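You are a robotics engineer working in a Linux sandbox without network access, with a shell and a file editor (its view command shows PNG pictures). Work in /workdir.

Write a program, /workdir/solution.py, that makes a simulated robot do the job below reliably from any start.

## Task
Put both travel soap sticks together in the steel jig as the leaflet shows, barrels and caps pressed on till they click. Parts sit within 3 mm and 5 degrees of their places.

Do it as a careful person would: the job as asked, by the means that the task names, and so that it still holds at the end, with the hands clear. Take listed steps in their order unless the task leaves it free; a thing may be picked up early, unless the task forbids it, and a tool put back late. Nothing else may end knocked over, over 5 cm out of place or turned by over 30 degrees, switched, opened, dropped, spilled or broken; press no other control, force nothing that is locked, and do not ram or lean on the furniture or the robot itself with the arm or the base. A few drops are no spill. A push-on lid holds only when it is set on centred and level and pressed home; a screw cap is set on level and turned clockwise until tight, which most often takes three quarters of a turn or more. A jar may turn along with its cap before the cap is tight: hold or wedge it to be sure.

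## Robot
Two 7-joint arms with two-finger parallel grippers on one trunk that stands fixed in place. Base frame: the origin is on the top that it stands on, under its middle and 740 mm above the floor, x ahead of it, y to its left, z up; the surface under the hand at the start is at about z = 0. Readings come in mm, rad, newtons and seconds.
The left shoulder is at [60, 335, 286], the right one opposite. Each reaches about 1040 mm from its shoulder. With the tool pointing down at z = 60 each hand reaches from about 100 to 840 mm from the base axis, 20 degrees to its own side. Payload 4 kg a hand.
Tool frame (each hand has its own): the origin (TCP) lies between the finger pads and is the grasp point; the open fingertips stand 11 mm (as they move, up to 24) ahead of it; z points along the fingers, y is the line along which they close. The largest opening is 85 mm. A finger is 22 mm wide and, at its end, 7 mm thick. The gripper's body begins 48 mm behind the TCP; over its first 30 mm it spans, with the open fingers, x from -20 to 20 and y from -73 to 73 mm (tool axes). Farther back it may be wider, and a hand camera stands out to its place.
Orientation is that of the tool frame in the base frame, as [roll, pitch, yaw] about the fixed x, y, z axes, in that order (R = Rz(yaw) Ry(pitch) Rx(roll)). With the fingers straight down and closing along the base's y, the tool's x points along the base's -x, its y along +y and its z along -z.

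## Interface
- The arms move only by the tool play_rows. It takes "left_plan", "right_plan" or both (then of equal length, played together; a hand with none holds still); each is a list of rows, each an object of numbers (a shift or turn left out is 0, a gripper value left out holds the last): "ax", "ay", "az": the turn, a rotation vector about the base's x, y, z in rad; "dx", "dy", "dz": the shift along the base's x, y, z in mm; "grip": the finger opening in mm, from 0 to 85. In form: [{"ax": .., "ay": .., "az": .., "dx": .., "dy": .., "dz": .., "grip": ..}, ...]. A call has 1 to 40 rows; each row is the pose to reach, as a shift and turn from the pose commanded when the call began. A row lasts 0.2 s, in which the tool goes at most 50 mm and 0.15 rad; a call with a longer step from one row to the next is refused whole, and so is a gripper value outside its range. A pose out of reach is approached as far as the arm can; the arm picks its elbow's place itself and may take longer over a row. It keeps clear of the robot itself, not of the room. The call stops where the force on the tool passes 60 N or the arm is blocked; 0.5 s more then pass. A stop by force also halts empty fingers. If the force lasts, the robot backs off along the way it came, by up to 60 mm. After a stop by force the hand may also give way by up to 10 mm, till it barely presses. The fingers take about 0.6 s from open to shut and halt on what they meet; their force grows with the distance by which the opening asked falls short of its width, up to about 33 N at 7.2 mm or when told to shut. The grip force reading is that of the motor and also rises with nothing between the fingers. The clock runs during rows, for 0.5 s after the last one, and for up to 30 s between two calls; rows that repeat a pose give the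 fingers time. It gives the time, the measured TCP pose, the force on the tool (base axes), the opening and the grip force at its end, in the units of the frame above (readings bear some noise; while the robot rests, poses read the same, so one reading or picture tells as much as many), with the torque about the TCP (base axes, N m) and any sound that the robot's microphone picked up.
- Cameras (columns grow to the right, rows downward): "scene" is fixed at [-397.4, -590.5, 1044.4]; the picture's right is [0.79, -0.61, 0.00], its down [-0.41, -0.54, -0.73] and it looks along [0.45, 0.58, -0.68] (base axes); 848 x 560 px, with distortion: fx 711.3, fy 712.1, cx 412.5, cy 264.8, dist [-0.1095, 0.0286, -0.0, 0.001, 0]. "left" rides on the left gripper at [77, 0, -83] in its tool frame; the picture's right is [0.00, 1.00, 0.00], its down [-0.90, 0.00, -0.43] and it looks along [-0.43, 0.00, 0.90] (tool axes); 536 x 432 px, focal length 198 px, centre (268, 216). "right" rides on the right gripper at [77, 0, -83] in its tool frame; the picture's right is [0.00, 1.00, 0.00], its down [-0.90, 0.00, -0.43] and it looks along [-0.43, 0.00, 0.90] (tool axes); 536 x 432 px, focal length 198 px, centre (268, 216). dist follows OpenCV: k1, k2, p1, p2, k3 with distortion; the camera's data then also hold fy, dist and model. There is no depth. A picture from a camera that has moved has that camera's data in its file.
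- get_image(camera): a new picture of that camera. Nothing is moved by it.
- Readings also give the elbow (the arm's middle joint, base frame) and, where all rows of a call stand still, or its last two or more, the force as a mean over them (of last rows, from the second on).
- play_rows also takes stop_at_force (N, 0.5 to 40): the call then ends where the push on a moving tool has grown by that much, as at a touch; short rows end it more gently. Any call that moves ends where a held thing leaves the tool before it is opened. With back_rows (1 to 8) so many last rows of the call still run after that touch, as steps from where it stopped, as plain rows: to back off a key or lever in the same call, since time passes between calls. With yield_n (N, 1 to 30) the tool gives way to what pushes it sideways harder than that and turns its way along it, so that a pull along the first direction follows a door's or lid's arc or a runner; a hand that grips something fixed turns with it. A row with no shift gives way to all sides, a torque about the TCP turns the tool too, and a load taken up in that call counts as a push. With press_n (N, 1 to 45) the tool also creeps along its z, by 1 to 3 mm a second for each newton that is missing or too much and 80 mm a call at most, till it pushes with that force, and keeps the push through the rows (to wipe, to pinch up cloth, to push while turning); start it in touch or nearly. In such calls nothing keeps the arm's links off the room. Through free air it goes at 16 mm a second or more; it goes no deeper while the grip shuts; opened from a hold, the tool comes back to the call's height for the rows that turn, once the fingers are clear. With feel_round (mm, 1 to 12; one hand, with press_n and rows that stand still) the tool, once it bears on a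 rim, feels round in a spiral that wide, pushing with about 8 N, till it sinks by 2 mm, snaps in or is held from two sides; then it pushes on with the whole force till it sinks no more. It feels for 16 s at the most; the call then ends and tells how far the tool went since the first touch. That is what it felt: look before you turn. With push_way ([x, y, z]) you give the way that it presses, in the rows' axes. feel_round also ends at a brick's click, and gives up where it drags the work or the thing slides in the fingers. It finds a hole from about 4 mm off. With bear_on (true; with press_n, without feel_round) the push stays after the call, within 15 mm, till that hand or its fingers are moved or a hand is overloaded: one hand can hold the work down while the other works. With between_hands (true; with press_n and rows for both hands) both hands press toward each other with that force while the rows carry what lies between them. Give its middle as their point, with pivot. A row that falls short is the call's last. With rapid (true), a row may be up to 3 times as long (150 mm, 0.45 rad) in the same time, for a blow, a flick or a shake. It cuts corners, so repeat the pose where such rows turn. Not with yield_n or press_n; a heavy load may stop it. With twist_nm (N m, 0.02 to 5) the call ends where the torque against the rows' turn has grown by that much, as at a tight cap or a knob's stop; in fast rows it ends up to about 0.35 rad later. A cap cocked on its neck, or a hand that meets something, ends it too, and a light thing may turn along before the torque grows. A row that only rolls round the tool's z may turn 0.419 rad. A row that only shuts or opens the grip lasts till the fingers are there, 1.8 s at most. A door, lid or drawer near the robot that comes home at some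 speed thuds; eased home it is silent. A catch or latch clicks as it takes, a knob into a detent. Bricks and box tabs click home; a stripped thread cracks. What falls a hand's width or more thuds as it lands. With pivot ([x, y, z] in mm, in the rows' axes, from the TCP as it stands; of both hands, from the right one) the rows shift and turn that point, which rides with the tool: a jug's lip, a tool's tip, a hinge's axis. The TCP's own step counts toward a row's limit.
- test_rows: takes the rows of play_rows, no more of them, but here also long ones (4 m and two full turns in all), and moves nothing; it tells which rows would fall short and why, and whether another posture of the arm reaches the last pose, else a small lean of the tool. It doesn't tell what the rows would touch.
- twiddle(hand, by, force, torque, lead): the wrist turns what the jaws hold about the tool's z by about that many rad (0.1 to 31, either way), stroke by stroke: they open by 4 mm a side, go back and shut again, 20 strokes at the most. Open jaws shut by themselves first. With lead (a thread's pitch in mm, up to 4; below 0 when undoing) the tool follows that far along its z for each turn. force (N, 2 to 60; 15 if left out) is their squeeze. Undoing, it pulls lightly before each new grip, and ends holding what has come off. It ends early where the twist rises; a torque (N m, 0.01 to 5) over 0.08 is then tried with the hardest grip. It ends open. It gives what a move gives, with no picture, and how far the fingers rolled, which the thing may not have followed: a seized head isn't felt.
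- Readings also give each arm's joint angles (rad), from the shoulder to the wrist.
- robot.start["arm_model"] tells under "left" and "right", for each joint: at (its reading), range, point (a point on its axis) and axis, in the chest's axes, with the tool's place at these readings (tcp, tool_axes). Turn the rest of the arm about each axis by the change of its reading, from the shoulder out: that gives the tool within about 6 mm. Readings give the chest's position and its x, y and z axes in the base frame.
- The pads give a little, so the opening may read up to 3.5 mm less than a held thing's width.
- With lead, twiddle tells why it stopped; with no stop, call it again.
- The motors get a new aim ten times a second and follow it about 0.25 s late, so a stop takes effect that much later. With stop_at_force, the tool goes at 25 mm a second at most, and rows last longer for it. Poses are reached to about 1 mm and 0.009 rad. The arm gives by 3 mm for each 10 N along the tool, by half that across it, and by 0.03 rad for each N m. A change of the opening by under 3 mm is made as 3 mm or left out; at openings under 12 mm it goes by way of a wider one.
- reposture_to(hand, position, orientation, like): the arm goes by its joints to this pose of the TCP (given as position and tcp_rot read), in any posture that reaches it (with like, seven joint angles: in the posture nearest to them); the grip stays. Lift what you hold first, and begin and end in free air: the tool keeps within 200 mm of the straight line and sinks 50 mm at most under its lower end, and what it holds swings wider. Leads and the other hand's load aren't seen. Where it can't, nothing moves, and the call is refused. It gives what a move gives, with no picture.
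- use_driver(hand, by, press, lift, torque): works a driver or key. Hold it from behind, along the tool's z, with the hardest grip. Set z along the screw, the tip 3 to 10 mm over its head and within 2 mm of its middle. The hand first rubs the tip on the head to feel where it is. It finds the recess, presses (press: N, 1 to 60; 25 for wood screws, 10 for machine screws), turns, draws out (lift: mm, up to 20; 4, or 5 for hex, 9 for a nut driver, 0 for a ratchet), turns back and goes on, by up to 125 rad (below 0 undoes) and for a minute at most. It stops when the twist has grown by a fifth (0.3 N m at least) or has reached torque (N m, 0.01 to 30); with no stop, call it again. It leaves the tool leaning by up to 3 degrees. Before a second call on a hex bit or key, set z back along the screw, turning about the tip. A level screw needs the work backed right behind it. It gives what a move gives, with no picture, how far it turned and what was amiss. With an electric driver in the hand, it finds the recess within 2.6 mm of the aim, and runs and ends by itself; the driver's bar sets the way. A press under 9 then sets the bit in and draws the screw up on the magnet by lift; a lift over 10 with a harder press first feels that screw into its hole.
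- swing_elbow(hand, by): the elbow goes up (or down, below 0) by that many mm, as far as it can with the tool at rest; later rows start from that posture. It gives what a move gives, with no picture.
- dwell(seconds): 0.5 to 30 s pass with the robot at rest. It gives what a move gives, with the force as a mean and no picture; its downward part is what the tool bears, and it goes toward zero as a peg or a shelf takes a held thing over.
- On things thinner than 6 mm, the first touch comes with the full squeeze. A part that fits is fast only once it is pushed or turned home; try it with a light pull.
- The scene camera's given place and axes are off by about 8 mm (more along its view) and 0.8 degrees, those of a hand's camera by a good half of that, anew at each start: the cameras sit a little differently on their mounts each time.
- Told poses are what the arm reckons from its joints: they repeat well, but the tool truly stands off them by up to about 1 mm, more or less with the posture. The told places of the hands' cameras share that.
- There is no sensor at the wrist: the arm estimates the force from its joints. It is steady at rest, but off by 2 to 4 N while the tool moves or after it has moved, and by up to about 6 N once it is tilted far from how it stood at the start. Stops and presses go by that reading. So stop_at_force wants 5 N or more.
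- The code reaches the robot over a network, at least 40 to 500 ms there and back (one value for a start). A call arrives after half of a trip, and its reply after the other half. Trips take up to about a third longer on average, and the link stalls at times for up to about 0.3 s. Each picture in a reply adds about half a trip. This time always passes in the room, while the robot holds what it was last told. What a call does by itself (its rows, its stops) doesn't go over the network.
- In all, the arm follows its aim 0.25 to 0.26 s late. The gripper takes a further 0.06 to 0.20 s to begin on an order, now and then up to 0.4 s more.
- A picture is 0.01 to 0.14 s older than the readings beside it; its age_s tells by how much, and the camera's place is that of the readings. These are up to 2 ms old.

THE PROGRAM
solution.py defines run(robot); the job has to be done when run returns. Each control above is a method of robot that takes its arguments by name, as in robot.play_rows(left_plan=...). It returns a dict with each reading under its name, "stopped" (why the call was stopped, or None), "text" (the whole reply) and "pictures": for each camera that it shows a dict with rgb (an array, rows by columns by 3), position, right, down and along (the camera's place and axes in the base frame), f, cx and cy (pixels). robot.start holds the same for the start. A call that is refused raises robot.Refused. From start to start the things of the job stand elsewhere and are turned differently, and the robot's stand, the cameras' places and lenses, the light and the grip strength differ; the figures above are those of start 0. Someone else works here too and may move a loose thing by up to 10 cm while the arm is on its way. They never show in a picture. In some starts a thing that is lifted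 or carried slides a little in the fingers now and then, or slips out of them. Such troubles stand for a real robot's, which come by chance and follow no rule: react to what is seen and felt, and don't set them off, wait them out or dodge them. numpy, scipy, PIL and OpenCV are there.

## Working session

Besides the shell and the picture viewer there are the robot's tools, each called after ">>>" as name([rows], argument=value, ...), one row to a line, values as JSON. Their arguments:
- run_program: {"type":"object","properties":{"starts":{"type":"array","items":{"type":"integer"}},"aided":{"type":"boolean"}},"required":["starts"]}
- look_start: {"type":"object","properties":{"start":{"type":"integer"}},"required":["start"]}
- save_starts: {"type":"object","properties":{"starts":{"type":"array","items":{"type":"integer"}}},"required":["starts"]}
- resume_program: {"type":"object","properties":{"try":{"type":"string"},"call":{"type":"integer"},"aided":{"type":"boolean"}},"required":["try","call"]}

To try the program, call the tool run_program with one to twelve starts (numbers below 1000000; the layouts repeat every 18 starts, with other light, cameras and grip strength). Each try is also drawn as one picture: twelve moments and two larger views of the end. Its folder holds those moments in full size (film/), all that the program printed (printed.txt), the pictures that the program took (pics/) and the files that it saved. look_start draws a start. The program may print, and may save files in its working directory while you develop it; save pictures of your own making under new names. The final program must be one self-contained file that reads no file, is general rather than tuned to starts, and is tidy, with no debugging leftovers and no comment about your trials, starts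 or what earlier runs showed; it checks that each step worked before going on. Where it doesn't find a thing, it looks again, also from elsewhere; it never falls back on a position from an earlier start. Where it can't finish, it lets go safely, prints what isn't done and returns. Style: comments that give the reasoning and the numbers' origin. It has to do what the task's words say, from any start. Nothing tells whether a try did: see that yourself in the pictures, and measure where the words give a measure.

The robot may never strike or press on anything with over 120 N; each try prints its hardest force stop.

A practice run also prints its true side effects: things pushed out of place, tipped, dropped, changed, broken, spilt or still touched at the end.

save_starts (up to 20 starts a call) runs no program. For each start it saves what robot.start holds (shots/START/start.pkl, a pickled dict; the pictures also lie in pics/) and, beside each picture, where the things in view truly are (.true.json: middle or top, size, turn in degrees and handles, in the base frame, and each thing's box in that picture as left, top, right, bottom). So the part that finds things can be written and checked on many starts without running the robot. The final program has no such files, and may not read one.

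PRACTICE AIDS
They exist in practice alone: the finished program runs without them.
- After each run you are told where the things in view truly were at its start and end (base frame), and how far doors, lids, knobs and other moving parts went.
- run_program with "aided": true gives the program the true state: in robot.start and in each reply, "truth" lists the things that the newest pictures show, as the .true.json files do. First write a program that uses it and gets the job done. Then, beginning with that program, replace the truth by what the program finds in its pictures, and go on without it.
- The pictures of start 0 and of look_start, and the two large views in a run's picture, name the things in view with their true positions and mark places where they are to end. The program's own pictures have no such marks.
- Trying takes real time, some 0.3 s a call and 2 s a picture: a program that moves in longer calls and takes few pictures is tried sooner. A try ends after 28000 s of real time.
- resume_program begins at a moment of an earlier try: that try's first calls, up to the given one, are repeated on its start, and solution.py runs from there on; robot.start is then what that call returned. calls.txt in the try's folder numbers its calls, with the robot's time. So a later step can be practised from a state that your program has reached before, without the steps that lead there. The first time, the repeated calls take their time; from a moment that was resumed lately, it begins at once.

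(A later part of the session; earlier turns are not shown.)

```bash
cd /workdir && cat src/20_vision.py src/30_search.py
```

```text
# ---------------------------------------------------------------------------
# Measuring in the hand cameras' pictures
# ---------------------------------------------------------------------------

# How far a hand camera may be off what is told: shift (mm), turn (rad), focal length (share).
MOUNT_DOUBT = np.array([5.0, 5.0, 5.0, 0.008, 0.008, 0.008, 0.01])
EDGE_BIAS = -0.17  # px: coloured patches measure this much too small all round
EDGE_DOUBT = 0.8  # px: twice an edge point's scatter, because neighbours err alike
TABLE_RATIOS = np.array([-0.19, -0.22])  # log green/red and blue/green of the brown top in white light
SURELY_TABLE = Box.spanning((0, 280), (-450, 450), (-1, 1))  # round the arms' own feet


def in_work_area(points):
    """The stretch of table that is searched: from its near edge to well beyond both arms."""
    return (points[..., 0] > -130) & (points[..., 0] < 560) & (np.abs(points[..., 1]) < 640)


def pixel_grid(low, high, step=1):
    return np.stack(np.meshgrid(*[np.arange(a, b, step) for a, b in zip(low, high)]), -1).astype(float)


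class Camera:
    """What is learnt about one hand's camera: its mount error and its colour cast."""

    def __init__(self):
        self.mount = np.zeros(7)
        self.cast = None


class View:
    """One picture of a hand camera."""

    def __init__(self, picture, camera, screens):
        self.rgb = picture["rgb"].astype(np.float32)
        self.size = np.array(self.rgb.shape[1::-1])
        self.told_eye = np.array(picture["position"], float)
        self.told_axes = np.column_stack([picture[k] for k in ("right", "down", "along")])
        self.told_focal = picture["f"]
        self.centre = np.array([picture["cx"], picture["cy"]])
        self.camera = camera
        self.screens = screens  # solids of the robot that hide what is behind them
        self.maps = self.colour_maps()

    def colour_maps(self):
        """Per colour, a picture that is above zero where that colour shows.

        Log ratios of the channels do not change with shade. The table, as the camera's first
        view shows it, gives the cast. Green against the mean of red and blue is zero for both
        table and steel, 0.19 for green soap and -0.24 for purple soap; the plastics lie twice
        as far out. The limits are half way."""
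        logs = np.log(cv2.GaussianBlur(self.rgb, (0, 0), 0.6) + 8)
        ratios = np.diff(logs, axis=2)
        if self.camera.cast is None:
            pixels = pixel_grid((0, 0), self.size, 4)
            bare = SURELY_TABLE.distance(self.on_level(pixels, 0)) < 0
            bare &= self.cast(pixels, self.screens)[0] < 0
            self.camera.cast = np.median(ratios[::4, ::4][bare], axis=0) - TABLE_RATIOS
        over_red, over_green = (ratios - self.camera.cast).astype(np.float32).transpose(2, 0, 1)
        greenness = (over_red - over_green) / 2
        return {"green": np.minimum(greenness - 0.09, over_red),
                "purple": np.minimum(-greenness - 0.11, over_green - 0.05),
                "grey": over_red + over_green - TABLE_RATIOS.sum() / 2}

    def optics(self, mount=None):
        mount = self.camera.mount if mount is None else mount
        return (self.told_eye + self.told_axes @ mount[:3], self.told_axes @ turn(mount[3:6]),
                self.told_focal * (1 + mount[6]))

    @property
    def eye(self):
        return self.optics()[0]

    def project(self, points, mount=None):
        eye, axes, focal = self.optics(mount)
        local = (points - eye) @ axes
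        return self.centre + focal * local[..., :2] / np.maximum(local[..., 2:], 1.0)

    def rays(self, pixels):
        _, axes, focal = self.optics()
        return unit((pixels - self.centre) / focal @ axes[:, :2].T + axes[:, 2])

    def on_level(self, pixels, height):
        """The points at this height that the pixels show."""
        eye, rays = self.eye, self.rays(pixels)
        return eye + rays * (height - eye[2]) / np.minimum(rays[..., 2:], -1e-3)

    def shows(self, pixels, border=0):
        return np.all((pixels >= border) & (pixels <= self.size - 1 - border), axis=-1)

    def cast(self, pixels, solids):
        """For each pixel, the index of the nearest solid (-1 for none) and its distance."""
        eye, rays = self.eye, self.rays(pixels)
        index, depth = np.full(rays.shape[:-1], -1), np.full(rays.shape[:-1], np.inf)
        if rays.size:
            # Solids wholly outside the cone round these rays need no closer look.
            sight = unit(rays.reshape(-1, 3).mean(0))
            spread = np.arccos(min((rays @ sight).min(), 1.0))
            for i, solid in enumerate(solids):
                way = solid.centre - eye
                far, size = np.linalg.norm(way), np.linalg.norm(solid.half)
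                if far <= size or np.arccos(way @ sight / far * 0.999999) < spread + np.arcsin(size / far):
                    hit = solid.hit(eye, rays)
                    index[hit < depth] = i
                    depth = np.minimum(depth, hit)
        return index, depth


def sample(image, pixels):
    return map_coordinates(image, [pixels[..., 1], pixels[..., 0]], order=1, mode="nearest")


Edges = namedtuple("Edges", "view local pixels normals expected")


def traced(view, points, tangents, reach):
    """Those points of a line that are well within the picture, their pixels and its normals."""
    pixels = view.project(points)
    normals = unit(view.project(points + 0.1 * tangents) - pixels + 1e-12)[:, ::-1] * (-1, 1)
    keep = view.shows(pixels, reach + 3)
    return points[keep], pixels[keep], normals[keep]


def rim_edges(view, part, others, reach):
    """Where the brightness jumps at the part's rim, which is what the next part has to meet."""
    extra, height, sign = RIM[part.kind]
    circle = (CASE_RADIUS[part.colour] + extra) * SPOKES + height * UP
    points, pixels, normals = traced(view, part.origin + circle @ part.axes.T,
                                     np.cross(UP, SPOKES) @ part.axes.T, reach)
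    steps = np.arange(-reach - 1, reach + 1.1, 0.25)
    lines = pixels[:, None] + steps[:, None] * normals[:, None]
    depth = view.cast(lines[:, [0, -1]], solids_of(others) + view.screens)[1]
    brightness = sample(view.rgb.mean(2), lines)
    jump = sign * (brightness[:, :-8] - brightness[:, 8:])
    offset = steps[4:-4][jump.argmax(1)]
    found = ((depth.min(1) > np.linalg.norm(points - view.eye, axis=1)) & (np.abs(offset) < reach)
             & (jump.max(1) > 0.15 * brightness.mean(1)) & (unit(view.eye - points) @ part.axis > 0.4))
    pixels = pixels + offset[:, None] * normals
    return Edges(view, ((points - part.origin) @ part.axes)[found], pixels[found], normals[found], 0)


def colour_edges(view, thing, others, reach):
    """Where the thing's colour ends, within `reach` pixels of where it is expected to."""
    eye = view.eye
    points, pixels, normals = traced(view, *thing.outline(eye), reach)

    # A line counts where the model has the thing's colour on just one side, and nothing in front.
    own = thing.solids()
    solids = own + solids_of(others) + view.screens
    steps = np.array([-2.0, -0.3, 0.3, 2.0])
    index, depth = view.cast(pixels[:, None] + steps[:, None] * normals[:, None], solids)
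    alike = np.array([s.colour == thing.colour for s in solids] + [False])[index]
    inside = alike & (index < len(own))
    hidden = (index >= len(own)) & (depth < np.linalg.norm(points - eye, axis=1)[:, None] - 4)
    outside = ~alike & ~hidden
    facing = (inside[:, :2].all(1) & outside[:, 2:].all(1)).astype(int)
    facing -= inside[:, 2:].all(1) & outside[:, :2].all(1)
    keep = facing != 0
    points, pixels, normals = points[keep], pixels[keep], (normals * facing[:, None])[keep]

    # Roughly: the steepest fall of the colour on the way out, with that colour just inside.
    steps = np.arange(-reach - 1.5, reach + 1.75, 0.5)
    profile = sample(view.maps[thing.colour], pixels[:, None] + steps[:, None] * normals[:, None])
    inner, outer = profile[:, :-6], profile[:, 6:]
    fall = np.where((inner > 0) & (outer < inner / 2), profile[:, 1:-5] - profile[:, 5:-1], 0)
    pixels = pixels + steps[3:-3][fall.argmax(1), None] * normals
    found = fall.max(1) > 0.08

    # Finely: blur mixes the two sides' colours, so the edge is where the mix is half and half.
    steps = np.linspace(-2, 2, 17)
    for _ in range(2):
        line = pixels[:, None] + steps[:, None] * normals[:, None]
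        rgb = np.stack([sample(view.rgb[..., c], line) for c in range(3)], -1)
        within, beyond = rgb[:, :3].mean(1), rgb[:, -3:].mean(1)
        contrast = within - beyond
        # Mere brightness of the background counts little, as shadows gather round things.
        shade = unit(beyond + 1)
        weights = contrast - 0.9 * shade * np.sum(contrast * shade, 1, keepdims=True)
        mix = np.einsum("nsc,nc->ns", rgb - beyond[:, None], weights)
        mix /= np.sum(contrast * weights, 1, keepdims=True) + 1e-6
        pixels = pixels + (np.clip(mix[:, 2:-2], 0, 1).mean(1, keepdims=True) - 0.5) * 3.25 * normals
    local = (points - thing.origin) @ thing.axes
    return Edges(view, local[found], (pixels - EDGE_BIAS * normals)[found], normals[found], len(found))


def find_edges(views, thing, others, reach):
    finders = [colour_edges] + [rim_edges] * (thing.kind in RIM and reach <= 3)  # rims are easily mistaken
    return [finder(view, thing, others, reach) for view in views for finder in finders]


def misfit(edges, thing):
    """By how many pixels the edges lie outside the model's, and how the model's would move
    with the camera's mount and with the thing's shift and turn."""
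    eye, axes, focal = edges.view.optics()
    points = thing.origin + edges.local @ thing.axes.T
    local = (points - eye) @ axes
    outward = np.sum(edges.normals * local[:, :2], 1) / local[:, 2]
    error = np.sum(edges.normals * (edges.pixels - edges.view.centre), 1) - focal * outward
    pull = np.column_stack([edges.normals, -outward]) * focal / local[:, 2:]
    by_mount = np.column_stack([-pull, np.cross(pull, local), focal * outward])
    pull = pull @ axes.T
    return error, by_mount, np.stack([pull, np.cross(points - thing.middle, pull)], 1)


def adjust(things, doubts, views, others=(), reaches=(6, 3, 2), camera=None, frame=np.eye(3)):
    """Move the things, and the camera's mount if given, till their outlines fit the views.

    Each thing's doubts say how far it may be off: three shifts and three turns in the axes
    of `frame`. Returns the things and, for each, the share of its outline that was seen."""
    things = list(things)
    scale = np.concatenate([MOUNT_DOUBT * (camera is not None), *doubts])
    gone = np.zeros(len(scale))
    if camera:
        gone[:7] = camera.mount / MOUNT_DOUBT
    for reach in reaches:
        edges = [find_edges(views, thing, [t for t in (*things, *others) if t is not thing], reach)
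                 for thing in things]
        for _ in range(5):
            normal, gradient = np.eye(len(scale)), -gone
            for i, thing in enumerate(things):
                own = np.r_[:7, 7 + 6 * i:13 + 6 * i]
                for edge in edges[i]:
                    error, by_mount, by_thing = misfit(edge, thing)
                    slope = np.hstack([by_mount, (by_thing @ frame).reshape(-1, 6)]) * scale[own]
                    weight = 1 / (1 + (4 * error / reach) ** 2) / EDGE_DOUBT ** 2
                    normal[np.ix_(own, own)] += slope.T * weight @ slope
                    gradient[own] += slope.T @ (weight * error)
            step = np.linalg.solve(normal, gradient)
            gone += step
            step *= scale
            things = [thing.nudged(*twist @ frame.T)
                      for thing, twist in zip(things, step[7:].reshape(-1, 2, 3))]
            if camera:
                camera.mount += step[:7]
    seen = [sum(np.sum(np.abs(misfit(edge, thing)[0]) < 1) for edge in own if edge.expected)
            / max(sum(edge.expected for edge in own), 1) for thing, own in zip(things, edges)]
    return things, seen


def overlap(view, part, others):
    """Compare the part's expected patch with the picture.

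    Returns the areas on which the two agree and disagree, for the coloured and for the white
    portion, as shares of the coloured one. What is hidden or out of the picture counts in none."""
    own = part.solids()
    corners = np.vstack([solid.corners() for solid in own])
    eye, axes, _ = view.optics()
    outline = view.project(corners)
    if np.min((corners - eye) @ axes[:, 2]) < 20 or not view.shows(outline).any():
        return np.zeros((2, 2))
    low, high = outline.min(0) - 2, outline.max(0) + 2
    pixels = pixel_grid(low, high, max(1.0, np.max(high - low) / 32))
    index, depth = view.cast(pixels, own)
    clear = view.shows(pixels) & (depth <= view.cast(pixels, solids_of(others) + view.screens)[1])
    looks = np.array([solid.colour for solid in own] + [""])[index]
    coloured, white = looks == part.colour, looks == "white"
    clear &= looks != "any"
    shown, pale = (sample(view.maps[colour], pixels) > 0 for colour in (part.colour, "grey"))
    areas = np.array([[coloured & shown, coloured ^ shown], [white & pale, white & ~pale]])
    return np.sum(areas & clear, axis=(2, 3)) / max(coloured.sum(), white.sum() / 2, 1)


def likeness(part, views, others):
    """From 0 to 1: how well the views bear the part out. A mere glimpse cannot score high."""
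    (right, wrong), (white, not_white) = sum(overlap(view, part, others) for view in views)
    return right / max(right + wrong, 0.7) * (white + 0.01) / (white + not_white + 0.01)


# ---------------------------------------------------------------------------
# Finding the table, the jig and the parts
# ---------------------------------------------------------------------------

# Doubts for adjust(): shifts (mm) and turns (rad).
SLIDING = np.array([10, 10, 0, 0, 0, 0.2])
TUMBLED = np.array([10, 10, 5, 0.2, 0.2, 0.2])

# A part's axis when it is upside down, on its side, and upright.
ATTITUDES = [[-UP], [level(angle) for angle in np.radians(np.arange(0, 360, 30))], [UP]]
FOUND = 0.62  # score from which a part counts as found


class Table:
    """A map of where the bare top was seen, and of how high things may stand elsewhere."""

    CELL = 4.0
    CORNER = np.array([-400.0, -900.0])
    SHAPE = (290, 450)

    def __init__(self, views):
        bare = np.zeros(self.SHAPE, bool)
        for view in views:
            shown, grey = self.flatten(view, 0)
            bare |= shown & (np.abs(grey - TABLE_RATIOS.sum() / 2) < 0.08)
        bare = cv2.morphologyEx(bare.astype(np.uint8), cv2.MORPH_OPEN, self.square(12))
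        # Gaps up to 160 mm are the jig, the parts and the robot; wider ones are foreign ground.
        foreign = cv2.morphologyEx(1 - bare, cv2.MORPH_OPEN, self.square(160))
        foreign = cv2.dilate(foreign, self.square(28)) & (1 - bare)
        self.inland = cv2.distanceTransform(1 - foreign, cv2.DIST_L2, 5) * self.CELL
        # Any of it may be the leaflet, whose sheet rises 2 mm per mm to 265 mm, with sheer sides.
        rise = 2 * cv2.distanceTransform(foreign, cv2.DIST_L2, 5) * self.CELL
        rise = cv2.dilate(rise, self.square(260)[:1]) * foreign
        self.heights = cv2.dilate(np.minimum(rise, 270), self.square(12))

    @classmethod
    def square(cls, size):
        return np.ones((int(size / cls.CELL) | 1,) * 2, np.uint8)

    @classmethod
    def cells(cls, height):
        places = cls.CORNER + cls.CELL * np.indices(cls.SHAPE).transpose(1, 2, 0)
        return np.dstack([places, np.full(cls.SHAPE, float(height))])

    @classmethod
    def flatten(cls, view, height):
        """For each cell at this height: whether the view shows it, and how grey it looks."""
        pixels = view.project(cls.cells(height))
        hidden = view.cast(pixel_grid((0, 0), view.size, 4), view.screens)[0] >= 0
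        shown = view.shows(pixels) & (sample(hidden.astype(np.float32), pixels / 4) == 0)
        return shown, sample(view.maps["grey"], pixels)

    def read(self, layer, points):
        index = np.rint((points[..., :2] - self.CORNER) / self.CELL).astype(int)
        index = np.clip(index, 0, np.array(self.SHAPE) - 1)
        return layer[index[..., 0], index[..., 1]]


def ring_evidence(jig, views):
    """Above zero if the large ring is at the end where the jig's model has it.

    Only the large ring has an edge at its outer radius, only the small one at its inner."""
    circles = ((CASE_RADIUS["purple"] + RING_WALL[1], 1), (CASE_RADIUS["green"] + RING_WALL[0], -1))
    evidence = 0.0
    for view in views:
        grey = np.log(cv2.GaussianBlur(view.rgb.mean(2), (0, 0), 0.7) + 8)
        steepness = np.hypot(*np.gradient(grey))
        for colour, end in (("purple", 1), ("green", -1)):
            centre = jig.ring(colour) + (RING_TOP - 1) * UP
            pixels = np.array([view.project(centre + radius * SPOKES) for radius, _ in circles])
            shown = np.all(view.shows(pixels) & (view.cast(pixels, view.screens)[0] < 0), axis=0)
            edges = [sign for _, sign in circles] @ np.minimum(sample(steepness, pixels), 0.1)
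            # From aslant the rings' walls smear over both circles.
            evidence += end * np.mean(edges * shown) * unit(view.eye - centre)[2] ** 4
    return evidence


def guess_jig(views):
    """The best place for a grey oblong of the plate's size with table all round it."""
    total = count = 0
    for view in views:
        shown, grey = Table.flatten(view, PLATE[2])
        total, count = total + shown * np.sign(grey), count + shown
    grey = (total / np.maximum(count, 1)).astype(np.float32)
    places = Table.cells(0)
    offsets = Table.CELL * (np.indices((71, 71)).transpose(1, 2, 0) - 35)
    best = (-np.inf, None)
    for angle in np.radians(np.arange(0, 180, 3)):
        axes = turn(angle * UP)
        beyond = np.max(np.abs(offsets @ axes[:2, :2]) - PLATE[:2] / 2, axis=2)
        plate, border = beyond < 0, (beyond > 0) & (beyond < 24)
        score = cv2.filter2D(grey, -1, plate / plate.sum() - border / border.sum())
        score[~in_work_area(places)] = -np.inf
        if score.max() > best[0]:
            best = (score.max(), Jig(places.reshape(-1, 3)[score.argmax()], axes))
    return best[1]


def patches(view, colour):
    """The middles of the patches of this colour; pale veins in the soap are bridged."""
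    mask = (view.maps[colour] > 0).astype(np.uint8)
    mask = cv2.morphologyEx(mask, cv2.MORPH_OPEN, np.ones((2, 2), np.uint8))
    mask = cv2.morphologyEx(mask, cv2.MORPH_CLOSE, np.ones((5, 5), np.uint8))
    _, _, stats, middles = cv2.connectedComponentsWithStats(mask)
    return middles[1:][stats[1:, cv2.CC_STAT_AREA] >= 25] - 1  # the even opening shifts by a pixel


def resting_guesses(part, axis, spots, table, jig):
    """The part at rest with this axis, wherever one of the (view, pixel) spots points to."""
    along = [solid.centre[2] for solid in part.shape if solid.colour == part.colour and solid.half[2] > 5][0]
    lying = abs(axis[2]) < 0.5
    above = part.radius if lying else along if axis[2] > 0 else part.height - along
    # Of a standing barrel's label only the near side shows.
    behind = 0.8 * part.radius if part.kind == "barrel" and not lying else 0
    places = []
    for view, pixel in spots:
        place = view.on_level(pixel, above + PLATE[2])
        if not jig.covers(place):
            place = view.on_level(pixel, above)
        place += behind * unit((place - view.eye) * (1, 1, 0))
        if (in_work_area(place) and table.read(table.inland, place) > 0
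                and all(apart(place, other) > 5 for other in places)):
            places.append(place)
    return [part.at(place - along * axis, axes_along(axis)) for place in places]


def best_matches(guesses, doubts, views, known):
    """Fit the guesses and keep those that the views bear out: one for each part and place."""
    rated = []
    for guess in guesses:
        (part,), (seen,) = adjust([guess], [doubts], views, known)
        rated.append(((2 * likeness(part, views, known) + seen) / 3, part))
    found = []
    for score, part in sorted(rated, key=lambda entry: -entry[0]):
        if score > FOUND and all(other.name != part.name and apart(other.middle, part.middle) > 20
                                 for other in found):
            found.append(part)
    return found


def search(parts, tumbled, views, table, jig, known):
    """Those of the parts that stand somewhere or, if they may have tumbled, rest in any way."""
    spots = {colour: [(view, pixel) for view in views for pixel in patches(view, colour)]
             for colour in COLOURS}
    guesses = []
    for part, axes in product(parts, ATTITUDES if tumbled else ATTITUDES[-1:]):
        own = [guess for axis in axes for guess in resting_guesses(part, axis, spots[part.colour], table, jig)
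               if all(apart(guess.middle, other.middle) > 20 for other in known)]
        guesses += sorted(own, key=lambda guess: -likeness(guess, views, [jig] + known))[:3 + len(axes) // 2]
    if tumbled:  # a part may also have dropped onto a stack and caught on a rim
        guesses += [part.at(jig.ring(colour) + (SEAT[part.kind] + proud) * UP)
                    for part, colour, proud in product(parts, COLOURS, (2, 10, 18))]
    found = best_matches(guesses, TUMBLED if tumbled else SLIDING, views, [jig] + known)
    return [settled(part) for part in found]


def resting(part, spot, axis):
    """The part standing or lying on the table with its middle over this spot."""
    middle = np.array([*spot[:2], part.height / 2 if axis[2] else part.radius])
    return part.at(middle - axis * part.height / 2, axes_along(axis))


def settled(part):
    """A part that was measured as all but flat on the table is taken to be just that."""
    flat = resting(part, part.middle, unit(part.axis * (UP if abs(part.axis[2]) > 0.7 else 1 - UP)))
    return flat if flat.axis @ part.axis > np.cos(0.2) and part.middle[2] < flat.middle[2] + 2.5 else part
```

```bash
cd /workdir && cat src/40_motion.py src/50_planning.py
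```

```text
# ---------------------------------------------------------------------------
# Moving the arms
# ---------------------------------------------------------------------------

class Trouble(Exception):
    """A step did not go as planned; the scene needs a fresh look."""


class Pose(namedtuple("Pose", "position heading tilt")):
    """A pose of the tool with its fingers closing level.

    heading is the bearing of the camera's side, counted on past a half turn so that it also
    tells how the wrist is wound; a tilt above zero leans the wrist away from that side."""

    @property
    def axes(self):
        c, s = np.cos(self.heading), np.sin(self.heading)
        ct, st = np.cos(self.tilt), np.sin(self.tilt)
        return np.array([[c * ct, s, c * st], [s * ct, -c, s * st], [st, 0, -ct]])

    @property
    def wrist(self):
        return self.position - WRIST_BEHIND_TCP * self.axes[:, 2]

    def shifted(self, shift):
        return self._replace(position=self.position + shift)

    def raised(self, height):
        return self.shifted(max(height - self.position[2], 0) * UP)

    def toward(self, other, share):
        return Pose(*(a + (b - a) * share for a, b in zip(self, other)))

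    def steps_to(self, other, length, angle):
        """How many steps of at most this length and angle lead to the other pose."""
        swing = np.hypot(other.heading - self.heading, other.tilt - self.tilt)
        return int(max(np.linalg.norm(other.position - self.position) / length, swing / angle)) + 1


def subdivided(path, length, angle, ease=float):
    """The poses after the path's first, in steps of at most this length and angle."""
    return [a.toward(b, ease(share)) for a, b in zip(path, path[1:])
            for share in np.linspace(0, 1, a.steps_to(b, length, angle) + 1)[1:]]


def arm_bearing(hand, pose):
    x, y, _ = pose.wrist - SHOULDER[hand]
    return np.arctan2(y, x)


def unwound(hand, pose):
    """The same pose, counted so that the last joint stays within a half turn of its zero,
    at which the camera faces away from the shoulder."""
    bearing = arm_bearing(hand, pose)
    return pose._replace(heading=bearing + wrap(pose.heading - bearing))


def mirrored(hand, x, y, z, heading, tilt):
    """A pose given for the left hand, for either hand."""
    return Pose(np.array([x, SIDE[hand] * y, z], float), SIDE[hand] * heading, tilt)


class Arm:
    """One arm's readings and motions."""

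    REST = (270, 620, 380, 0.9, 0.0)  # out to its own side, well above the leaflet's top
    ELBOW_UP = [-0.9, 0.1, 0.0, 1.5, 0.0, 1.5, 0.0]

    def __init__(self, robot, hand, readings):
        self.robot, self.hand, self.readings = robot, hand, readings
        self.camera = Camera()
        self.rest = mirrored(hand, *self.REST)
        self.held = None  # the part in the fingers, in the tool's frame
        self.clicked = False

    def read(self, name):
        return np.array(self.readings[f"{self.hand}_{name}"], float)

    @property
    def position(self):
        return self.read("position")

    @property
    def axes(self):
        return Rotation.from_euler("xyz", self.read("tcp_rot")).as_matrix()

    @property
    def opening(self):
        return float(self.read("gripper_width"))

    @property
    def pose(self):
        axes = self.axes
        heading = np.arctan2(axes[0, 1], -axes[1, 1])
        return unwound(self.hand, Pose(self.position, heading, np.arctan2(axes[2, 0], -axes[2, 2])))

    @property
    def load(self):
        """The held part in the base frame."""
        return self.held.placed(self.position, self.axes)

    def hold(self, part):
        self.held, self.clicked = part.within(self.position, self.axes), False

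    def solids(self):
        elbow = self.read("elbow")
        links = [Cylinder.between(elbow, end, 48) for end in (SHOULDER[self.hand], self.pose.wrist)]
        return links + [solid.placed(self.position, self.axes) for solid in hand_shape(self.opening)]

    def rows(self, poses):
        position, axes = self.position, self.axes
        return [row(pose.position - position, Rotation.from_matrix(pose.axes @ axes.T).as_rotvec())
                for pose in poses]

    def play(self, rows, **options):
        """Play the rows; returns why they were stopped, or None."""
        reply = self.robot.play_rows(**{f"{self.hand}_plan": rows}, **options)
        self.readings.update(reply)
        heard = " ".join(line for line in reply["text"].splitlines() if line.startswith("heard"))
        self.clicked |= "snap" in heard or "click" in heard
        lost = self.held and ("left the tool" in (reply["stopped"] or "") or self.opening < self.held.radius)
        if lost and not self.clicked:
            name, self.held = self.held.name, None
            raise Trouble(f"the {name} slipped out of the fingers")
        return reply["stopped"]

    def can_follow(self, path):
        poses = subdivided([self.pose] + path, np.inf, 0.7)
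        try:
            return "fall short" not in self.robot.test_rows(**{f"{self.hand}_plan": self.rows(poses)})["text"]
        except self.robot.Refused:
            return False

    def go(self, poses, **options):
        """One row for each pose; returns why the motion was stopped, or None."""
        for start in range(0, len(poses), 40):
            stopped = self.play(self.rows(poses[start:start + 40]), **options)
            if stopped:
                return stopped
        return None

    def arrive(self, poses, **options):
        stopped = self.go(poses + poses[-1:] * 2, **options)  # time to come to rest before a picture
        if stopped or np.linalg.norm(self.position - poses[-1].position) > 5:
            raise Trouble(f"the {self.hand} hand did not get where it should: {stopped or 'out of reach'}")

    def follow(self, path):
        """Go through the poses in straight legs, easing at each so that no corner is cut."""
        length, angle = (18, 0.075) if self.held else (30, 0.09)  # easing peaks at 1.5 times this
        self.arrive(subdivided([self.pose] + path, length, angle, lambda s: s * s * (3 - 2 * s)))

    def creep(self, path):
        """Go through the poses slowly, ready to stop at an unexpected touch."""
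        self.arrive(subdivided([self.pose] + path, 5, 0.05), stop_at_force=10)

    def feel(self, pose, force):
        """Push toward the pose till the force has grown by this much, then take the load off.

        At 7.5 mm/s the stop's delay adds only about 6 N."""
        if not self.go(subdivided([self.pose, pose], 1.5, 0.02) + [pose], stop_at_force=force):
            self.play([row(self.position - pose.position)])

    def give(self, force):
        """Where to aim, from a touch, for this force straight down. The arm gives by 0.3 mm/N
        along the tool and by half that across it."""
        along = self.axes[:, 2]
        return -0.15 * force * (UP + along * along[2])

    def grip(self, opening):
        if abs(opening - self.opening) > 3:
            self.play([{"grip": float(opening)}])

    def reset_posture(self):
        """Go to rest with the elbow up: moves in rows let it wander, which costs reach."""
        angles = Rotation.from_matrix(self.rest.axes).as_euler("xyz")
        self.readings.update(self.robot.reposture_to(
            hand=self.hand, position=self.rest.position.tolist(), orientation=angles.tolist(),
            like=self.ELBOW_UP))


def row(shift, rotvec=(0, 0, 0)):
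    return dict(zip(("dx", "dy", "dz", "ax", "ay", "az"), map(float, (*shift, *rotvec))))



# ---------------------------------------------------------------------------
# Planning grips and paths
# ---------------------------------------------------------------------------

MARGIN = 6.0  # planned gap to anything that is not meant to be touched
LEEWAY = 3.0  # how much of it may be lost when a close look corrects a place
ROOMY = 20.0  # gaps from here on are all as good
OVERHEAD = 85.0  # in transit, hand and load stay above the tallest loose part
HIGH = 230.0  # with the TCP this high, hand and load clear the finished cases and the bracket
HEADINGS = np.radians(np.arange(0, 360, 15))
FITTING_TILTS = np.radians([0, 10, -10, 20, -20, 30, -30, 40, -40, 50])
TURNING_TILTS = np.radians(np.arange(-175, 180, 10))
# Fingertips above a part's underside: 2 mm over the ring's rim for a foot and over the
# barrel's for a stick; barrel and cap get the pads' whole length, for pressing.
GRIP_HEIGHT = {"foot": 8.0, "barrel": 14.0, "stick": 56.0, "cap": 9.0}


def grip_at(part, tilt, pad_point, height):
    """The part in the tool's frame: upright when the tool has this tilt, and with the point
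    between the pads on its axis at this height."""
    axes = Pose(None, 0.0, tilt).axes
    tcp = height * UP - axes @ (pad_point + fingertip(2 * part.radius) * UP)
    return part.at(np.zeros(3), np.eye(3)).within(tcp, axes)


def grips(part, fitting):
    """The ways to hold the part."""
    if not fitting:
        # To be fetched or turned over, a part is held at its middle by the very tips.
        return [grip_at(part, tilt, -2 * UP, part.height / 2) for tilt in TURNING_TILTS]
    # The more the pads are tilted, the nearer to their low corner they have to take it.
    corners = -11 * np.clip(FITTING_TILTS / np.radians(45), -1, 1)
    return [grip_at(part, tilt, np.array([x, 0, 0]), GRIP_HEIGHT[part.kind] + (11 - abs(x)) * abs(np.sin(tilt)))
            for tilt, x in zip(FITTING_TILTS, corners)]


def open_for(part):
    return 2 * part.radius + 14


def holding_pose(hand, held, part, heading):
    """The pose with this heading in which what is held coincides with the part."""
    lean = np.arctan2(part.axis @ level(heading), part.axis[2])
    pose = Pose(None, heading, wrap(np.arctan2(held.axis[0], -held.axis[2]) - lean))
    # Of a standing part the underside matters most.
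    along = 0 if part.axis[2] > 0.9 else part.height / 2
    position = part.origin + along * part.axis - pose.axes @ (held.origin + along * held.axis)
    return unwound(hand, pose._replace(position=position))


def headings_for(part):
    """The fingers have to close square to the part's axis."""
    if abs(part.axis[2]) > np.cos(0.15):
        return HEADINGS
    return np.arctan2(part.axis[1], part.axis[0]) + np.array([0, np.pi])


@lru_cache(maxsize=None)
def hand_points(opening):
    return np.vstack([solid.surface() for solid in hand_shape(opening) + [CAMERA_BODY]])


class Space:
    """Where one hand, with a given opening and load, may go.

    The solids that are `close`, like the table, need no margin: they are what the part rests on."""

    def __init__(self, hand, opening, held, table, solids, close=()):
        self.hand, self.table, self.solids = hand, table, [*solids, *close]
        self.bodies = [hand_points(round(opening))]
        if held:
            self.bodies.append(np.vstack([solid.surface() for solid in held.solids()]))
        self.credit = np.zeros((len(self.bodies), len(self.solids) + 1))
        self.credit[0, len(solids):] = self.credit[1:, -1] = MARGIN
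        self.credit[1:, len(solids):-1] = np.inf
        corners = np.array([solid.corners() for solid in self.solids])
        self.low, self.high = corners.min(1) - ROOMY, corners.max(1) + ROOMY

    def gaps(self, pose):
        """From the hand and the load (rows) to each solid and to the table (columns)."""
        gaps = np.full(self.credit.shape, ROOMY)
        for own, body in zip(gaps, self.bodies):
            points = pose.position + body @ pose.axes.T
            own[-1] = np.min(points[:, 2] - self.table.read(self.table.heights, points))
            for i in np.flatnonzero(np.all((points.min(0) < self.high) & (points.max(0) > self.low), 1)):
                own[i] = self.solids[i].distance(points[points[:, 2] < self.high[i, 2]]).min()
        return np.minimum(gaps, ROOMY) + self.credit

    def in_reach(self, pose):
        """The elbow folds till the wrist is 243 mm from the shoulder, and the last joint turns
        3.05 rad each way. The wrist also keeps off the shoulder's axis and away from walls."""
        wrist, shoulder = pose.wrist, SHOULDER[self.hand]
        return (255 < np.linalg.norm(wrist - shoulder) < 715 and apart(wrist, shoulder) > 110
                and -150 < wrist[0] < 500 and -0.9 < pose.tilt < 1.2
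                and abs(pose.heading - arm_bearing(self.hand, pose)) < 2.8)

    def allows(self, path, margin):
        """Each pose after the first keeps the margin; the way there loses none of what there was."""
        if not all(self.in_reach(pose) and self.gaps(pose).min() >= margin for pose in path[:0:-1]):
            return False
        least = np.minimum(self.gaps(path[0]), margin) - 1
        return all(self.in_reach(pose) and np.all(self.gaps(pose) >= least)
                   for pose in subdivided(path, 15, 0.05))

    def way_out(self, pose, lift, margin):
        """The poses from this one up into the open, the first `lift` mm straight up; or None.

        Where something overhangs, the way slants, or it runs level till it is clear."""
        lowest = min(np.min(body @ pose.axes[2]) for body in self.bodies) + pose.position[2]
        rise = max(OVERHEAD - lowest, lift + 45)  # from there the camera sees past the load
        options = [(0, False), *product((-25, 25, -50, 50, -80, 80), (False, True))]
        # A tilt that brings the camera over the load is made up for by backing away.
        for aside, is_level in sorted(options, key=lambda option: abs(option[0] + 60 * max(pose.tilt, 0))):
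            shift = aside * level(pose.heading)
            corners = [lift * UP] + [shift + lift * UP] * is_level + [shift + rise * UP]
            way = [pose] + [pose.shifted(corner) for corner in corners]
            if self.allows(way + [way[-1].raised(HIGH)], margin):
                return way
        return None

    def crossings(self, start, goal, margin):
        """Paths between two poses in the open, the lowest and most direct first.

        The detours do their turning in front of the robot, where there is most room."""
        for height, hub in product((0, 150, 190, HIGH, 300, 380), (None, (240, 100), (300, 250))):
            path = [start.raised(height), goal.raised(height), goal]
            if hub:
                place = mirrored(self.hand, *hub, max(pose.position[2] for pose in path), 0, 0).position
                path[1:1] = [start._replace(position=place), goal._replace(position=place)]
            path = [b for a, b in zip([start] + path, path) if a.steps_to(b, 0.1, 0.001) > 1] or [goal]
            if self.allows([start] + path, margin):
                yield path
```

```bash
cd /workdir && cat src/60_scene.py src/70_job.py
```

```text
PARTS = [Part(colour, kind) for kind in KINDS for colour in COLOURS]  # in the leaflet's order
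Move = namedtuple("Move", "arm held pick goal place")  # pick and place are headings


class Scene:
    """What is known of the things, and what can be done with them."""

    def __init__(self, arms):
        self.arms = arms
        self.table = self.jig = None
        self.parts = {}  # by name, those whose resting place is known
        self.home = set()  # names of the parts that were felt and seen to go home
        self.chance = np.random.default_rng(0)
        self.setbacks = 0  # with the present part; each makes the next choice of grip more varied

    def things(self, without=None):
        return [thing for thing in (self.jig, *self.parts.values()) if not without or thing.name != without.name]

    def beneath(self, part):
        """The jig and the parts on which this one rests."""
        stack = [other for other in self.things(part)[1:] if apart(other.middle, part.middle) < 12]
        return stack + [self.jig] * bool(self.jig.covers(part.middle))

    def seat(self, part):
        """Where the part belongs: on its foot's axis, which has 0.75 mm of play in the ring."""
        seat = self.jig.seat(part)
        base = self.parts.get(f"{part.colour} {'foot' if part.kind == 'barrel' else 'barrel'}")
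        if part.kind != "foot" and base and apart(base.origin, seat.origin) < 3:
            seat = seat.at([*base.origin[:2], seat.origin[2]])
        return seat

    def shift_jig(self, jig):
        """Take over a new place of the jig, along with what is on it."""
        for name, part in self.parts.items():
            if self.jig.covers(part.middle):
                self.parts[name] = part.within(self.jig.origin, self.jig.axes).placed(jig.origin, jig.axes)
        self.jig = jig

    def forget(self, part):
        self.parts.pop(part.name, None)
        self.home.discard(part.name)

    def is_gone(self, part, views):
        right, wrong = sum(overlap(view, part, self.things(part))[0] for view in views)
        return wrong > 0.4 + 2 * right

    def take_stock(self, views):
        """Find the jig and the parts in the views of a tour, and calibrate the cameras on them."""
        first = self.table is None
        by_camera = {arm.camera: [view for view in views if view.camera is arm.camera] for arm in self.arms}
        jig = guess_jig(views)
        for camera, own in by_camera.items():
            (jig,), (seen,) = adjust([jig], [SLIDING], own, (), (12, 8, 4, 2), camera if first else None)
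        if seen < 0.5:
            raise Trouble("the jig was not found")
        if (ring_evidence(jig, views) if first else jig.axes[:, 0] @ self.jig.axes[:, 0]) < 0:
            jig = jig.nudged(0, np.pi * UP)
        self.shift_jig(jig)
        self.table = self.table or Table(views)

        self.home = {name for name in self.home if not self.is_gone(self.parts[name], views)}
        found = [part for part in self.parts.values() if part.name in self.home]
        loose = [part for part in self.parts.values() if part.name not in self.home]
        found += [part for part in best_matches(loose, SLIDING, views, [jig] + found)
                  if apart(part.middle, self.parts[part.name].middle) < 4]
        for tumbled in (False, True) if first else (True,):
            missing = [part for part in PARTS if all(part.name != other.name for other in found)]
            found += search(missing, tumbled, views, self.table, jig, found)
        for camera, own in by_camera.items():
            (jig, *found), _ = adjust([jig, *found], [SLIDING] * (1 + len(found)), own, (), (3, 2), camera)
        self.jig, self.parts = jig, {part.name: part for part in found}

    def space(self, arm, opening, held, close=()):
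        names = [thing.name for thing in (*close, held) if thing]
        solids = TRUNK + solids_of(thing for thing in self.things() if thing.name not in names)
        solids += solids_of(other for other in self.arms if other is not arm)
        return Space(arm.hand, opening, held, self.table, solids, solids_of(close))

    def way(self, arm, pose, part, held, margin=MARGIN):
        """The way out from where the part rests: with it in the fingers, or leaving it there."""
        close = self.beneath(part)
        top = max([solid.corners()[:, 2].max() for solid in solids_of(close)], default=0)
        lift = max(top - part.origin[2], 0) + 6
        if held:
            return self.space(arm, 2 * part.radius, held, close).way_out(pose, lift, margin)
        return self.space(arm, open_for(part), None, close + [part]).way_out(pose, lift, margin)

    def route(self, arm, lead, way, opening, held, margin=MARGIN):
        """A path that the arm can follow from the end of `lead` to the top of a way, and on down it."""
        crossings = self.space(arm, opening, held).crossings((lead or [arm.pose])[-1], way[-1], margin)
        return next((path for path in islice(crossings, 3) if arm.can_follow(lead + path + way[-2::-1])), None)

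    def stances(self, arm, held, part):
        """The poses in which the arm has room to hold the part where it rests, each with a cost."""
        space, options = None, []
        for heading in headings_for(part):
            pose = holding_pose(arm.hand, held, part, heading)
            space = space or self.space(arm, open_for(part), None, self.beneath(part) + [part])
            if space.in_reach(pose) and (gaps := space.gaps(pose)).min() >= MARGIN:
                cramped = 1 - gaps[space.credit == 0].min() / ROOMY
                wound = (pose.heading - arm_bearing(arm.hand, pose)) / 2.8
                stretched = (np.linalg.norm(pose.wrist - SHOULDER[arm.hand]) - 460) / 230
                whim = 0.5 * self.setbacks * self.chance.random()
                options.append((3 * cramped + wound ** 4 + stretched ** 4 + whim, pose))
        return options

    def passable(self, arm, held, part, options):
        """The best few of the stances that can be entered and left, as (empty, loaded) ways."""
        for _, pose in sorted(options, key=lambda option: option[0])[:8]:
            loaded = self.way(arm, pose, part, held)
            empty = loaded and self.way(arm, pose, part, None)
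            if empty:
                yield empty, loaded

    def delivery(self, arm, lead, held, goal, options=None):
        """The heading with which the arm can set what it holds down at the goal, or None."""
        heading = (lead or [arm.pose])[-1].heading
        options = [(cost + 0.2 * abs(pose.heading - heading), pose)
                   for cost, pose in options or self.stances(arm, held, goal)]
        for _, way in self.passable(arm, held, goal, options):
            if self.route(arm, lead, way, 2 * held.radius, held):
                return way[0].heading
        return None

    def move(self, part, goal):
        """A way for one hand to take the part and set it down at the goal, or None."""
        candidates = []
        for held, arm in product(grips(part, self.jig.covers(goal.origin)), self.arms):
            picks = self.stances(arm, held, part)
            places = picks and self.stances(arm, held, goal)
            if places:
                cost = sum(min(cost + 2 * abs(pose.tilt) + 2 * pose.tilt ** 2 for cost, pose in options)
                           for options in (picks, places))
                candidates.append((cost, arm, held, picks, places))
        for _, arm, held, picks, places in sorted(candidates, key=lambda candidate: candidate[0]):
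            for empty, loaded in self.passable(arm, held, part, picks):
                path = self.route(arm, [], empty, open_for(part), None)
                if path:
                    place = self.delivery(arm, path + empty[-2::-1] + loaded[1:], held, goal, places)
                    if place is not None:
                        return Move(arm, held, empty[0].heading, goal, place)
                    break
        return None

    def stopovers(self, part, axes):
        """The part at rest, with each of these axes, on the emptiest spots that both arms reach."""
        spots = np.array(list(product(range(130, 331, 10), range(-250, 251, 10), [0.0])))
        room = np.min([solid.distance(spots + 10 * UP) for solid in TRUNK + solids_of(self.things(part))]
                      + [self.table.read(self.table.inland, spots) - 40], axis=0)
        for _ in range(4):
            spot = spots[room.argmax()]
            if room.max() < part.radius + MARGIN:
                return
            room[apart(spots, spot) < 80] = 0
            yield from (resting(part, spot, axis) for axis in axes)

    def plan(self, part):
        """The part's next move. Upside down, it is laid on its side; from its side it is stood
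        up; standing, it is fitted. Where it is too awkwardly placed for that, it is first
        carried to a spot where it is not."""
        stage = int(np.rint(part.axis[2])) + 1

        def onward(start):
            goals = [self.seat(part)] if stage == 2 else self.stopovers(part, ATTITUDES[stage + 1])
            return next(filter(None, (self.move(start, goal) for goal in goals)), None)

        detours = filter(None, (self.move(part, stop) for stop in self.stopovers(part, ATTITUDES[stage])))
        return onward(part) or next((move for move in detours if onward(move.goal)), None)


# ---------------------------------------------------------------------------
# The job
# ---------------------------------------------------------------------------

# Poses of the left hand (x, y, z, heading, tilt) from which its camera sees the table ahead,
# round the pole and on both sides of the arm's column.
STATIONS = [(270, 430, 280, 0.3, 0.35), (200, 140, 270, 0.0, 0.3), (220, 0, 200, -1.57, 0.3),
            (230, 110, 260, -3.1, 0.45), (290, 330, 280, -2.2, 0.45)]
FURTHER_STATIONS = [(400, 120, 380, -0.8, 0.2), (400, 420, 380, 0.6, 0.2), (120, 600, 380, 2.6, 0.3)]
SLIPPING = np.array([3, 0.3, 3, 0, 0.1, 0])  # doubts in the tool's axes: the pads leave three free
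MOST_SETBACKS = 20
CLICKING = ("barrel", "cap")
PECKS = [np.zeros(3)] * 2 + [1.2 * level(angle) for angle in np.radians([0, 180, 90, 270, 45, 225, 135, 315])]


class Job:
    def __init__(self, robot):
        self.robot = robot
        readings = dict(robot.start)
        self.arms = [Arm(robot, hand, readings) for hand in SIDE]
        self.scene = Scene(self.arms)

    def note(self, *args):
        pass

    # -- getting about

    def travel(self, arm, way):
        """Go from the open to the top of this way."""
        path = self.scene.route(arm, [], way, arm.opening, arm.held, MARGIN - LEEWAY)
        if not path:
            raise Trouble(f"the {arm.hand} hand finds no clear path")
        arm.follow(path)

    def way(self, arm, held, part, heading):
        """The way to the pose in which the hand holds the part at rest, from there outward."""
        pose = holding_pose(arm.hand, held, part, heading)
        way = self.scene.way(arm, pose, part, arm.held, MARGIN - LEEWAY)
        if not way:
            raise Trouble(f"there is no room for the hand at the {part.name}")
        return way

    def withdraw(self, arm, part):
        """Rise into the open from where the part is: with it if it is held."""
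        way = self.scene.way(arm, arm.pose, part, arm.held, 0)
        arm.follow(way[1:] if way else [arm.pose.raised(HIGH)])

    def retire(self, arm):
        try:
            self.travel(arm, [arm.rest])
        except Trouble:
            arm.go(subdivided([arm.pose, arm.pose.raised(300)], 20, 0.1))
        arm.reset_posture()

    def get_ready(self):
        """Take both hands up, back from the leaflet, and out to their sides."""
        for arm in self.arms:
            high = arm.pose.raised(arm.rest.position[2])
            arm.go(subdivided([arm.pose, high, high.shifted((330 - high.position[0], 0, 0))], 25, 0.1))
        for arm in sorted(self.arms, key=lambda arm: -abs(arm.position[1])):
            arm.reset_posture()

    # -- looking

    def look(self, arm):
        picture = self.robot.get_image(camera=arm.hand)["pictures"][arm.hand]
        return View(picture, arm.camera, TRUNK + solids_of(self.arms))

    def survey(self, stations):
        views = []
        for arm in self.arms:
            arm.grip(85)
            for station in stations:
                pose = mirrored(arm.hand, *station)
                if arm.can_follow([pose]):
                    arm.follow([pose])
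                    views.append(self.look(arm))
            arm.follow([arm.rest])
            arm.reset_posture()
        self.scene.take_stock(views)

    def inspect(self, arm):
        """A close view, in which nothing near the hand may have been moved."""
        view = self.look(arm)
        past_load = copy(view)
        past_load.screens = view.screens + (arm.load.solids() if arm.held else [])
        for part in self.scene.things()[1:]:
            if apart(part.middle, arm.position) < 200 and self.scene.is_gone(part, [past_load]):
                self.scene.forget(part)
                raise Trouble(f"the {part.name} is no longer where it was")
        return view

    def measure(self, arm, part):
        """The exact place of a part that should be at rest below the hand."""
        (found,), (seen,) = adjust([part], [SLIDING], [self.inspect(arm)], self.scene.things(part))
        self.note("measure", found, part, seen)
        if seen < 0.4:
            self.scene.forget(part)
            raise Trouble(f"the {part.name} is not where it should be")
        self.scene.parts[part.name] = found
        return found

    def aim(self, arm, goal):
        """Look at the held part and at where it is to go; returns the corrected goal."""
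        scene, view = self.scene, self.inspect(arm)
        (load,), (seen,) = adjust([arm.load], [SLIPPING], [view], scene.things(), (10, 6, 3, 2), frame=arm.axes)
        self.note("held", load, arm.load, seen)
        if np.linalg.norm(load.origin - arm.load.origin) > 2:  # less may be the picture's own error
            arm.hold(load)
        if not scene.jig.covers(goal.origin):
            pixels = view.project(goal.middle * (1, 1, 0) + np.vstack([r * SPOKES for r in (10, 25, 40)]))
            unexplained = view.cast(pixels, solids_of(scene.things() + [load]) + view.screens)[0] < 0
            if np.mean(unexplained & (sample(view.maps["grey"], pixels) > 0)) > 0.1:
                raise Trouble(f"something stands where the {goal.name} was to be set down")
            return goal
        (jig,), (seen,) = adjust([scene.jig], [SLIDING], [view], scene.things()[1:] + [load])
        self.note("jig", jig, scene.jig, seen)
        if seen < 0.5:
            raise Trouble("the jig is no longer where it was")
        scene.shift_jig(jig)
        for part in scene.beneath(goal)[:-1]:
            (found,), (seen,) = adjust([part], [SLIDING / 5], [view], scene.things(part) + [load], (3, 2))
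            self.note("base", found, part, seen)
            scene.parts[part.name] = found
        return scene.seat(goal)

    # -- handling

    def pick(self, arm, part, held, heading):
        self.travel(arm, self.way(arm, held, part, heading))
        part = self.measure(arm, part)
        arm.creep(self.way(arm, held, part, heading)[::-1])
        part = self.measure(arm, part)
        arm.grip(0)
        self.note("width", arm.opening)
        if abs(arm.opening - 2 * part.radius) > 4:  # the pads give by up to 3.5 mm
            raise Trouble(f"the fingers missed the {part.name}")
        part = self.measure(arm, part)
        arm.hold(part)
        self.scene.forget(part)
        self.withdraw(arm, part)

    def approach(self, arm, goal, heading):
        """Bring the held part to just above the goal; returns the pose that would set it there."""
        way = self.way(arm, arm.held, goal, heading)
        arm.creep(way[:0:-1])
        if apart(arm.position, way[1].position) > 0.3:
            arm.arrive(way[1:2])
        self.note("aligned", arm.position - way[1].position)
        return way[0]

    def push_home(self, arm, home):
        """Lower the held part to where the tool should have this pose; tells if it got there."""
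        clicks = arm.held.kind in CLICKING
        arm.feel(home.shifted((-8 if clicks else -2.5) * UP), 12)  # enough to slide it down a chamfer
        proud = arm.position[2] - home.position[2]
        self.note("felt", arm.read("contact_force"), arm.position - home.position)
        if clicks and proud < 8:
            # The bead is met about 3 mm above the seat, and push fits want up to 24 N.
            arm.feel(arm.pose.shifted(arm.give(28) - max(proud, 3) * UP), 30)
            self.note("pressed", arm.clicked, arm.read("contact_force"), arm.position - home.position)
        return arm.clicked if clicks else proud < 2.5

    def release(self, arm, part):
        self.scene.parts[part.name], arm.held = part, None
        arm.grip(open_for(part))
        self.withdraw(arm, part)
        self.measure(arm, part)

    def fit(self, arm, seat, heading):
        """Put the held part in its place; where it catches on a rim, try again a little aside."""
        self.travel(arm, self.way(arm, arm.held, seat, heading))
        for peck in PECKS:
            seat = self.aim(arm, seat)
            if self.push_home(arm, self.approach(arm, seat.at(seat.origin + peck), heading)):
                self.scene.home.add(seat.name)
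                return self.release(arm, seat)
            self.withdraw(arm, arm.load)
        raise Trouble(f"the {seat.name} does not go home")

    def set_down(self, arm, stop, heading):
        self.travel(arm, self.way(arm, arm.held, stop, heading))
        arm.feel(self.approach(arm, self.aim(arm, stop), heading).shifted(-2 * UP), 6)
        self.release(arm, stop)

    def make(self, move):
        self.note("move", move)
        self.pick(move.arm, self.scene.parts[move.goal.name], move.held, move.pick)
        deliver = self.fit if self.scene.jig.covers(move.goal.origin) else self.set_down
        deliver(move.arm, move.goal, move.place)
        self.retire(move.arm)

    def advance(self, part):
        """Take the part one move nearer to its place."""
        if part.name not in self.scene.parts:
            raise Trouble(f"the {part.name} was not found")
        for arm in self.arms:
            arm.grip(open_for(part))  # reach is tested with the present opening
        move = self.scene.plan(self.scene.parts[part.name])
        if not move:
            raise Trouble(f"no hand can get at the {part.name}")
        self.make(move)

    # -- setbacks

    def unload(self, arm):
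        """Set what is held down on a free spot; failing that, let go of it where it touches."""
        scene = self.scene
        stops = scene.stopovers(arm.held, [axis for axes in ATTITUDES[::-1] for axis in axes])
        while arm.held and (stop := next(stops, None)):
            with suppress(Trouble):
                if arm.load.middle[2] < OVERHEAD or scene.jig.covers(arm.load.middle):
                    arm.follow([arm.pose.raised(180)])
                heading = scene.delivery(arm, [], arm.held, stop)
                if heading is not None:
                    self.set_down(arm, stop, heading)
        if arm.held:
            arm.held = None
            arm.feel(arm.pose.shifted(-arm.position[2] * UP), 6)

    def free_hands(self, part):
        for arm in self.arms:
            if arm.held:
                self.unload(arm)
            if np.linalg.norm(arm.position - arm.rest.position) > 10:
                arm.grip(max(open_for(part), arm.opening))
                with suppress(Trouble):
                    self.withdraw(arm, self.scene.parts.get(part.name, part))
                self.retire(arm)

    def to_do(self):
        return [part for part in PARTS if part.name not in self.scene.home]

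    def work(self):
        self.get_ready()
        for _ in range(MOST_SETBACKS):
            try:
                self.survey(STATIONS + FURTHER_STATIONS * (self.scene.setbacks > 1))
                for part in self.to_do():
                    while part.name not in self.scene.home:
                        self.advance(part)
                    self.scene.setbacks = 0
                return
            except Trouble as trouble:
                print(f"Looking again: {trouble}.")
                self.scene.setbacks += 1
                self.free_hands((self.to_do() or PARTS[-1:])[0])
                if self.scene.setbacks > 4:
                    return


def run(robot):
    Job(robot).work()
```

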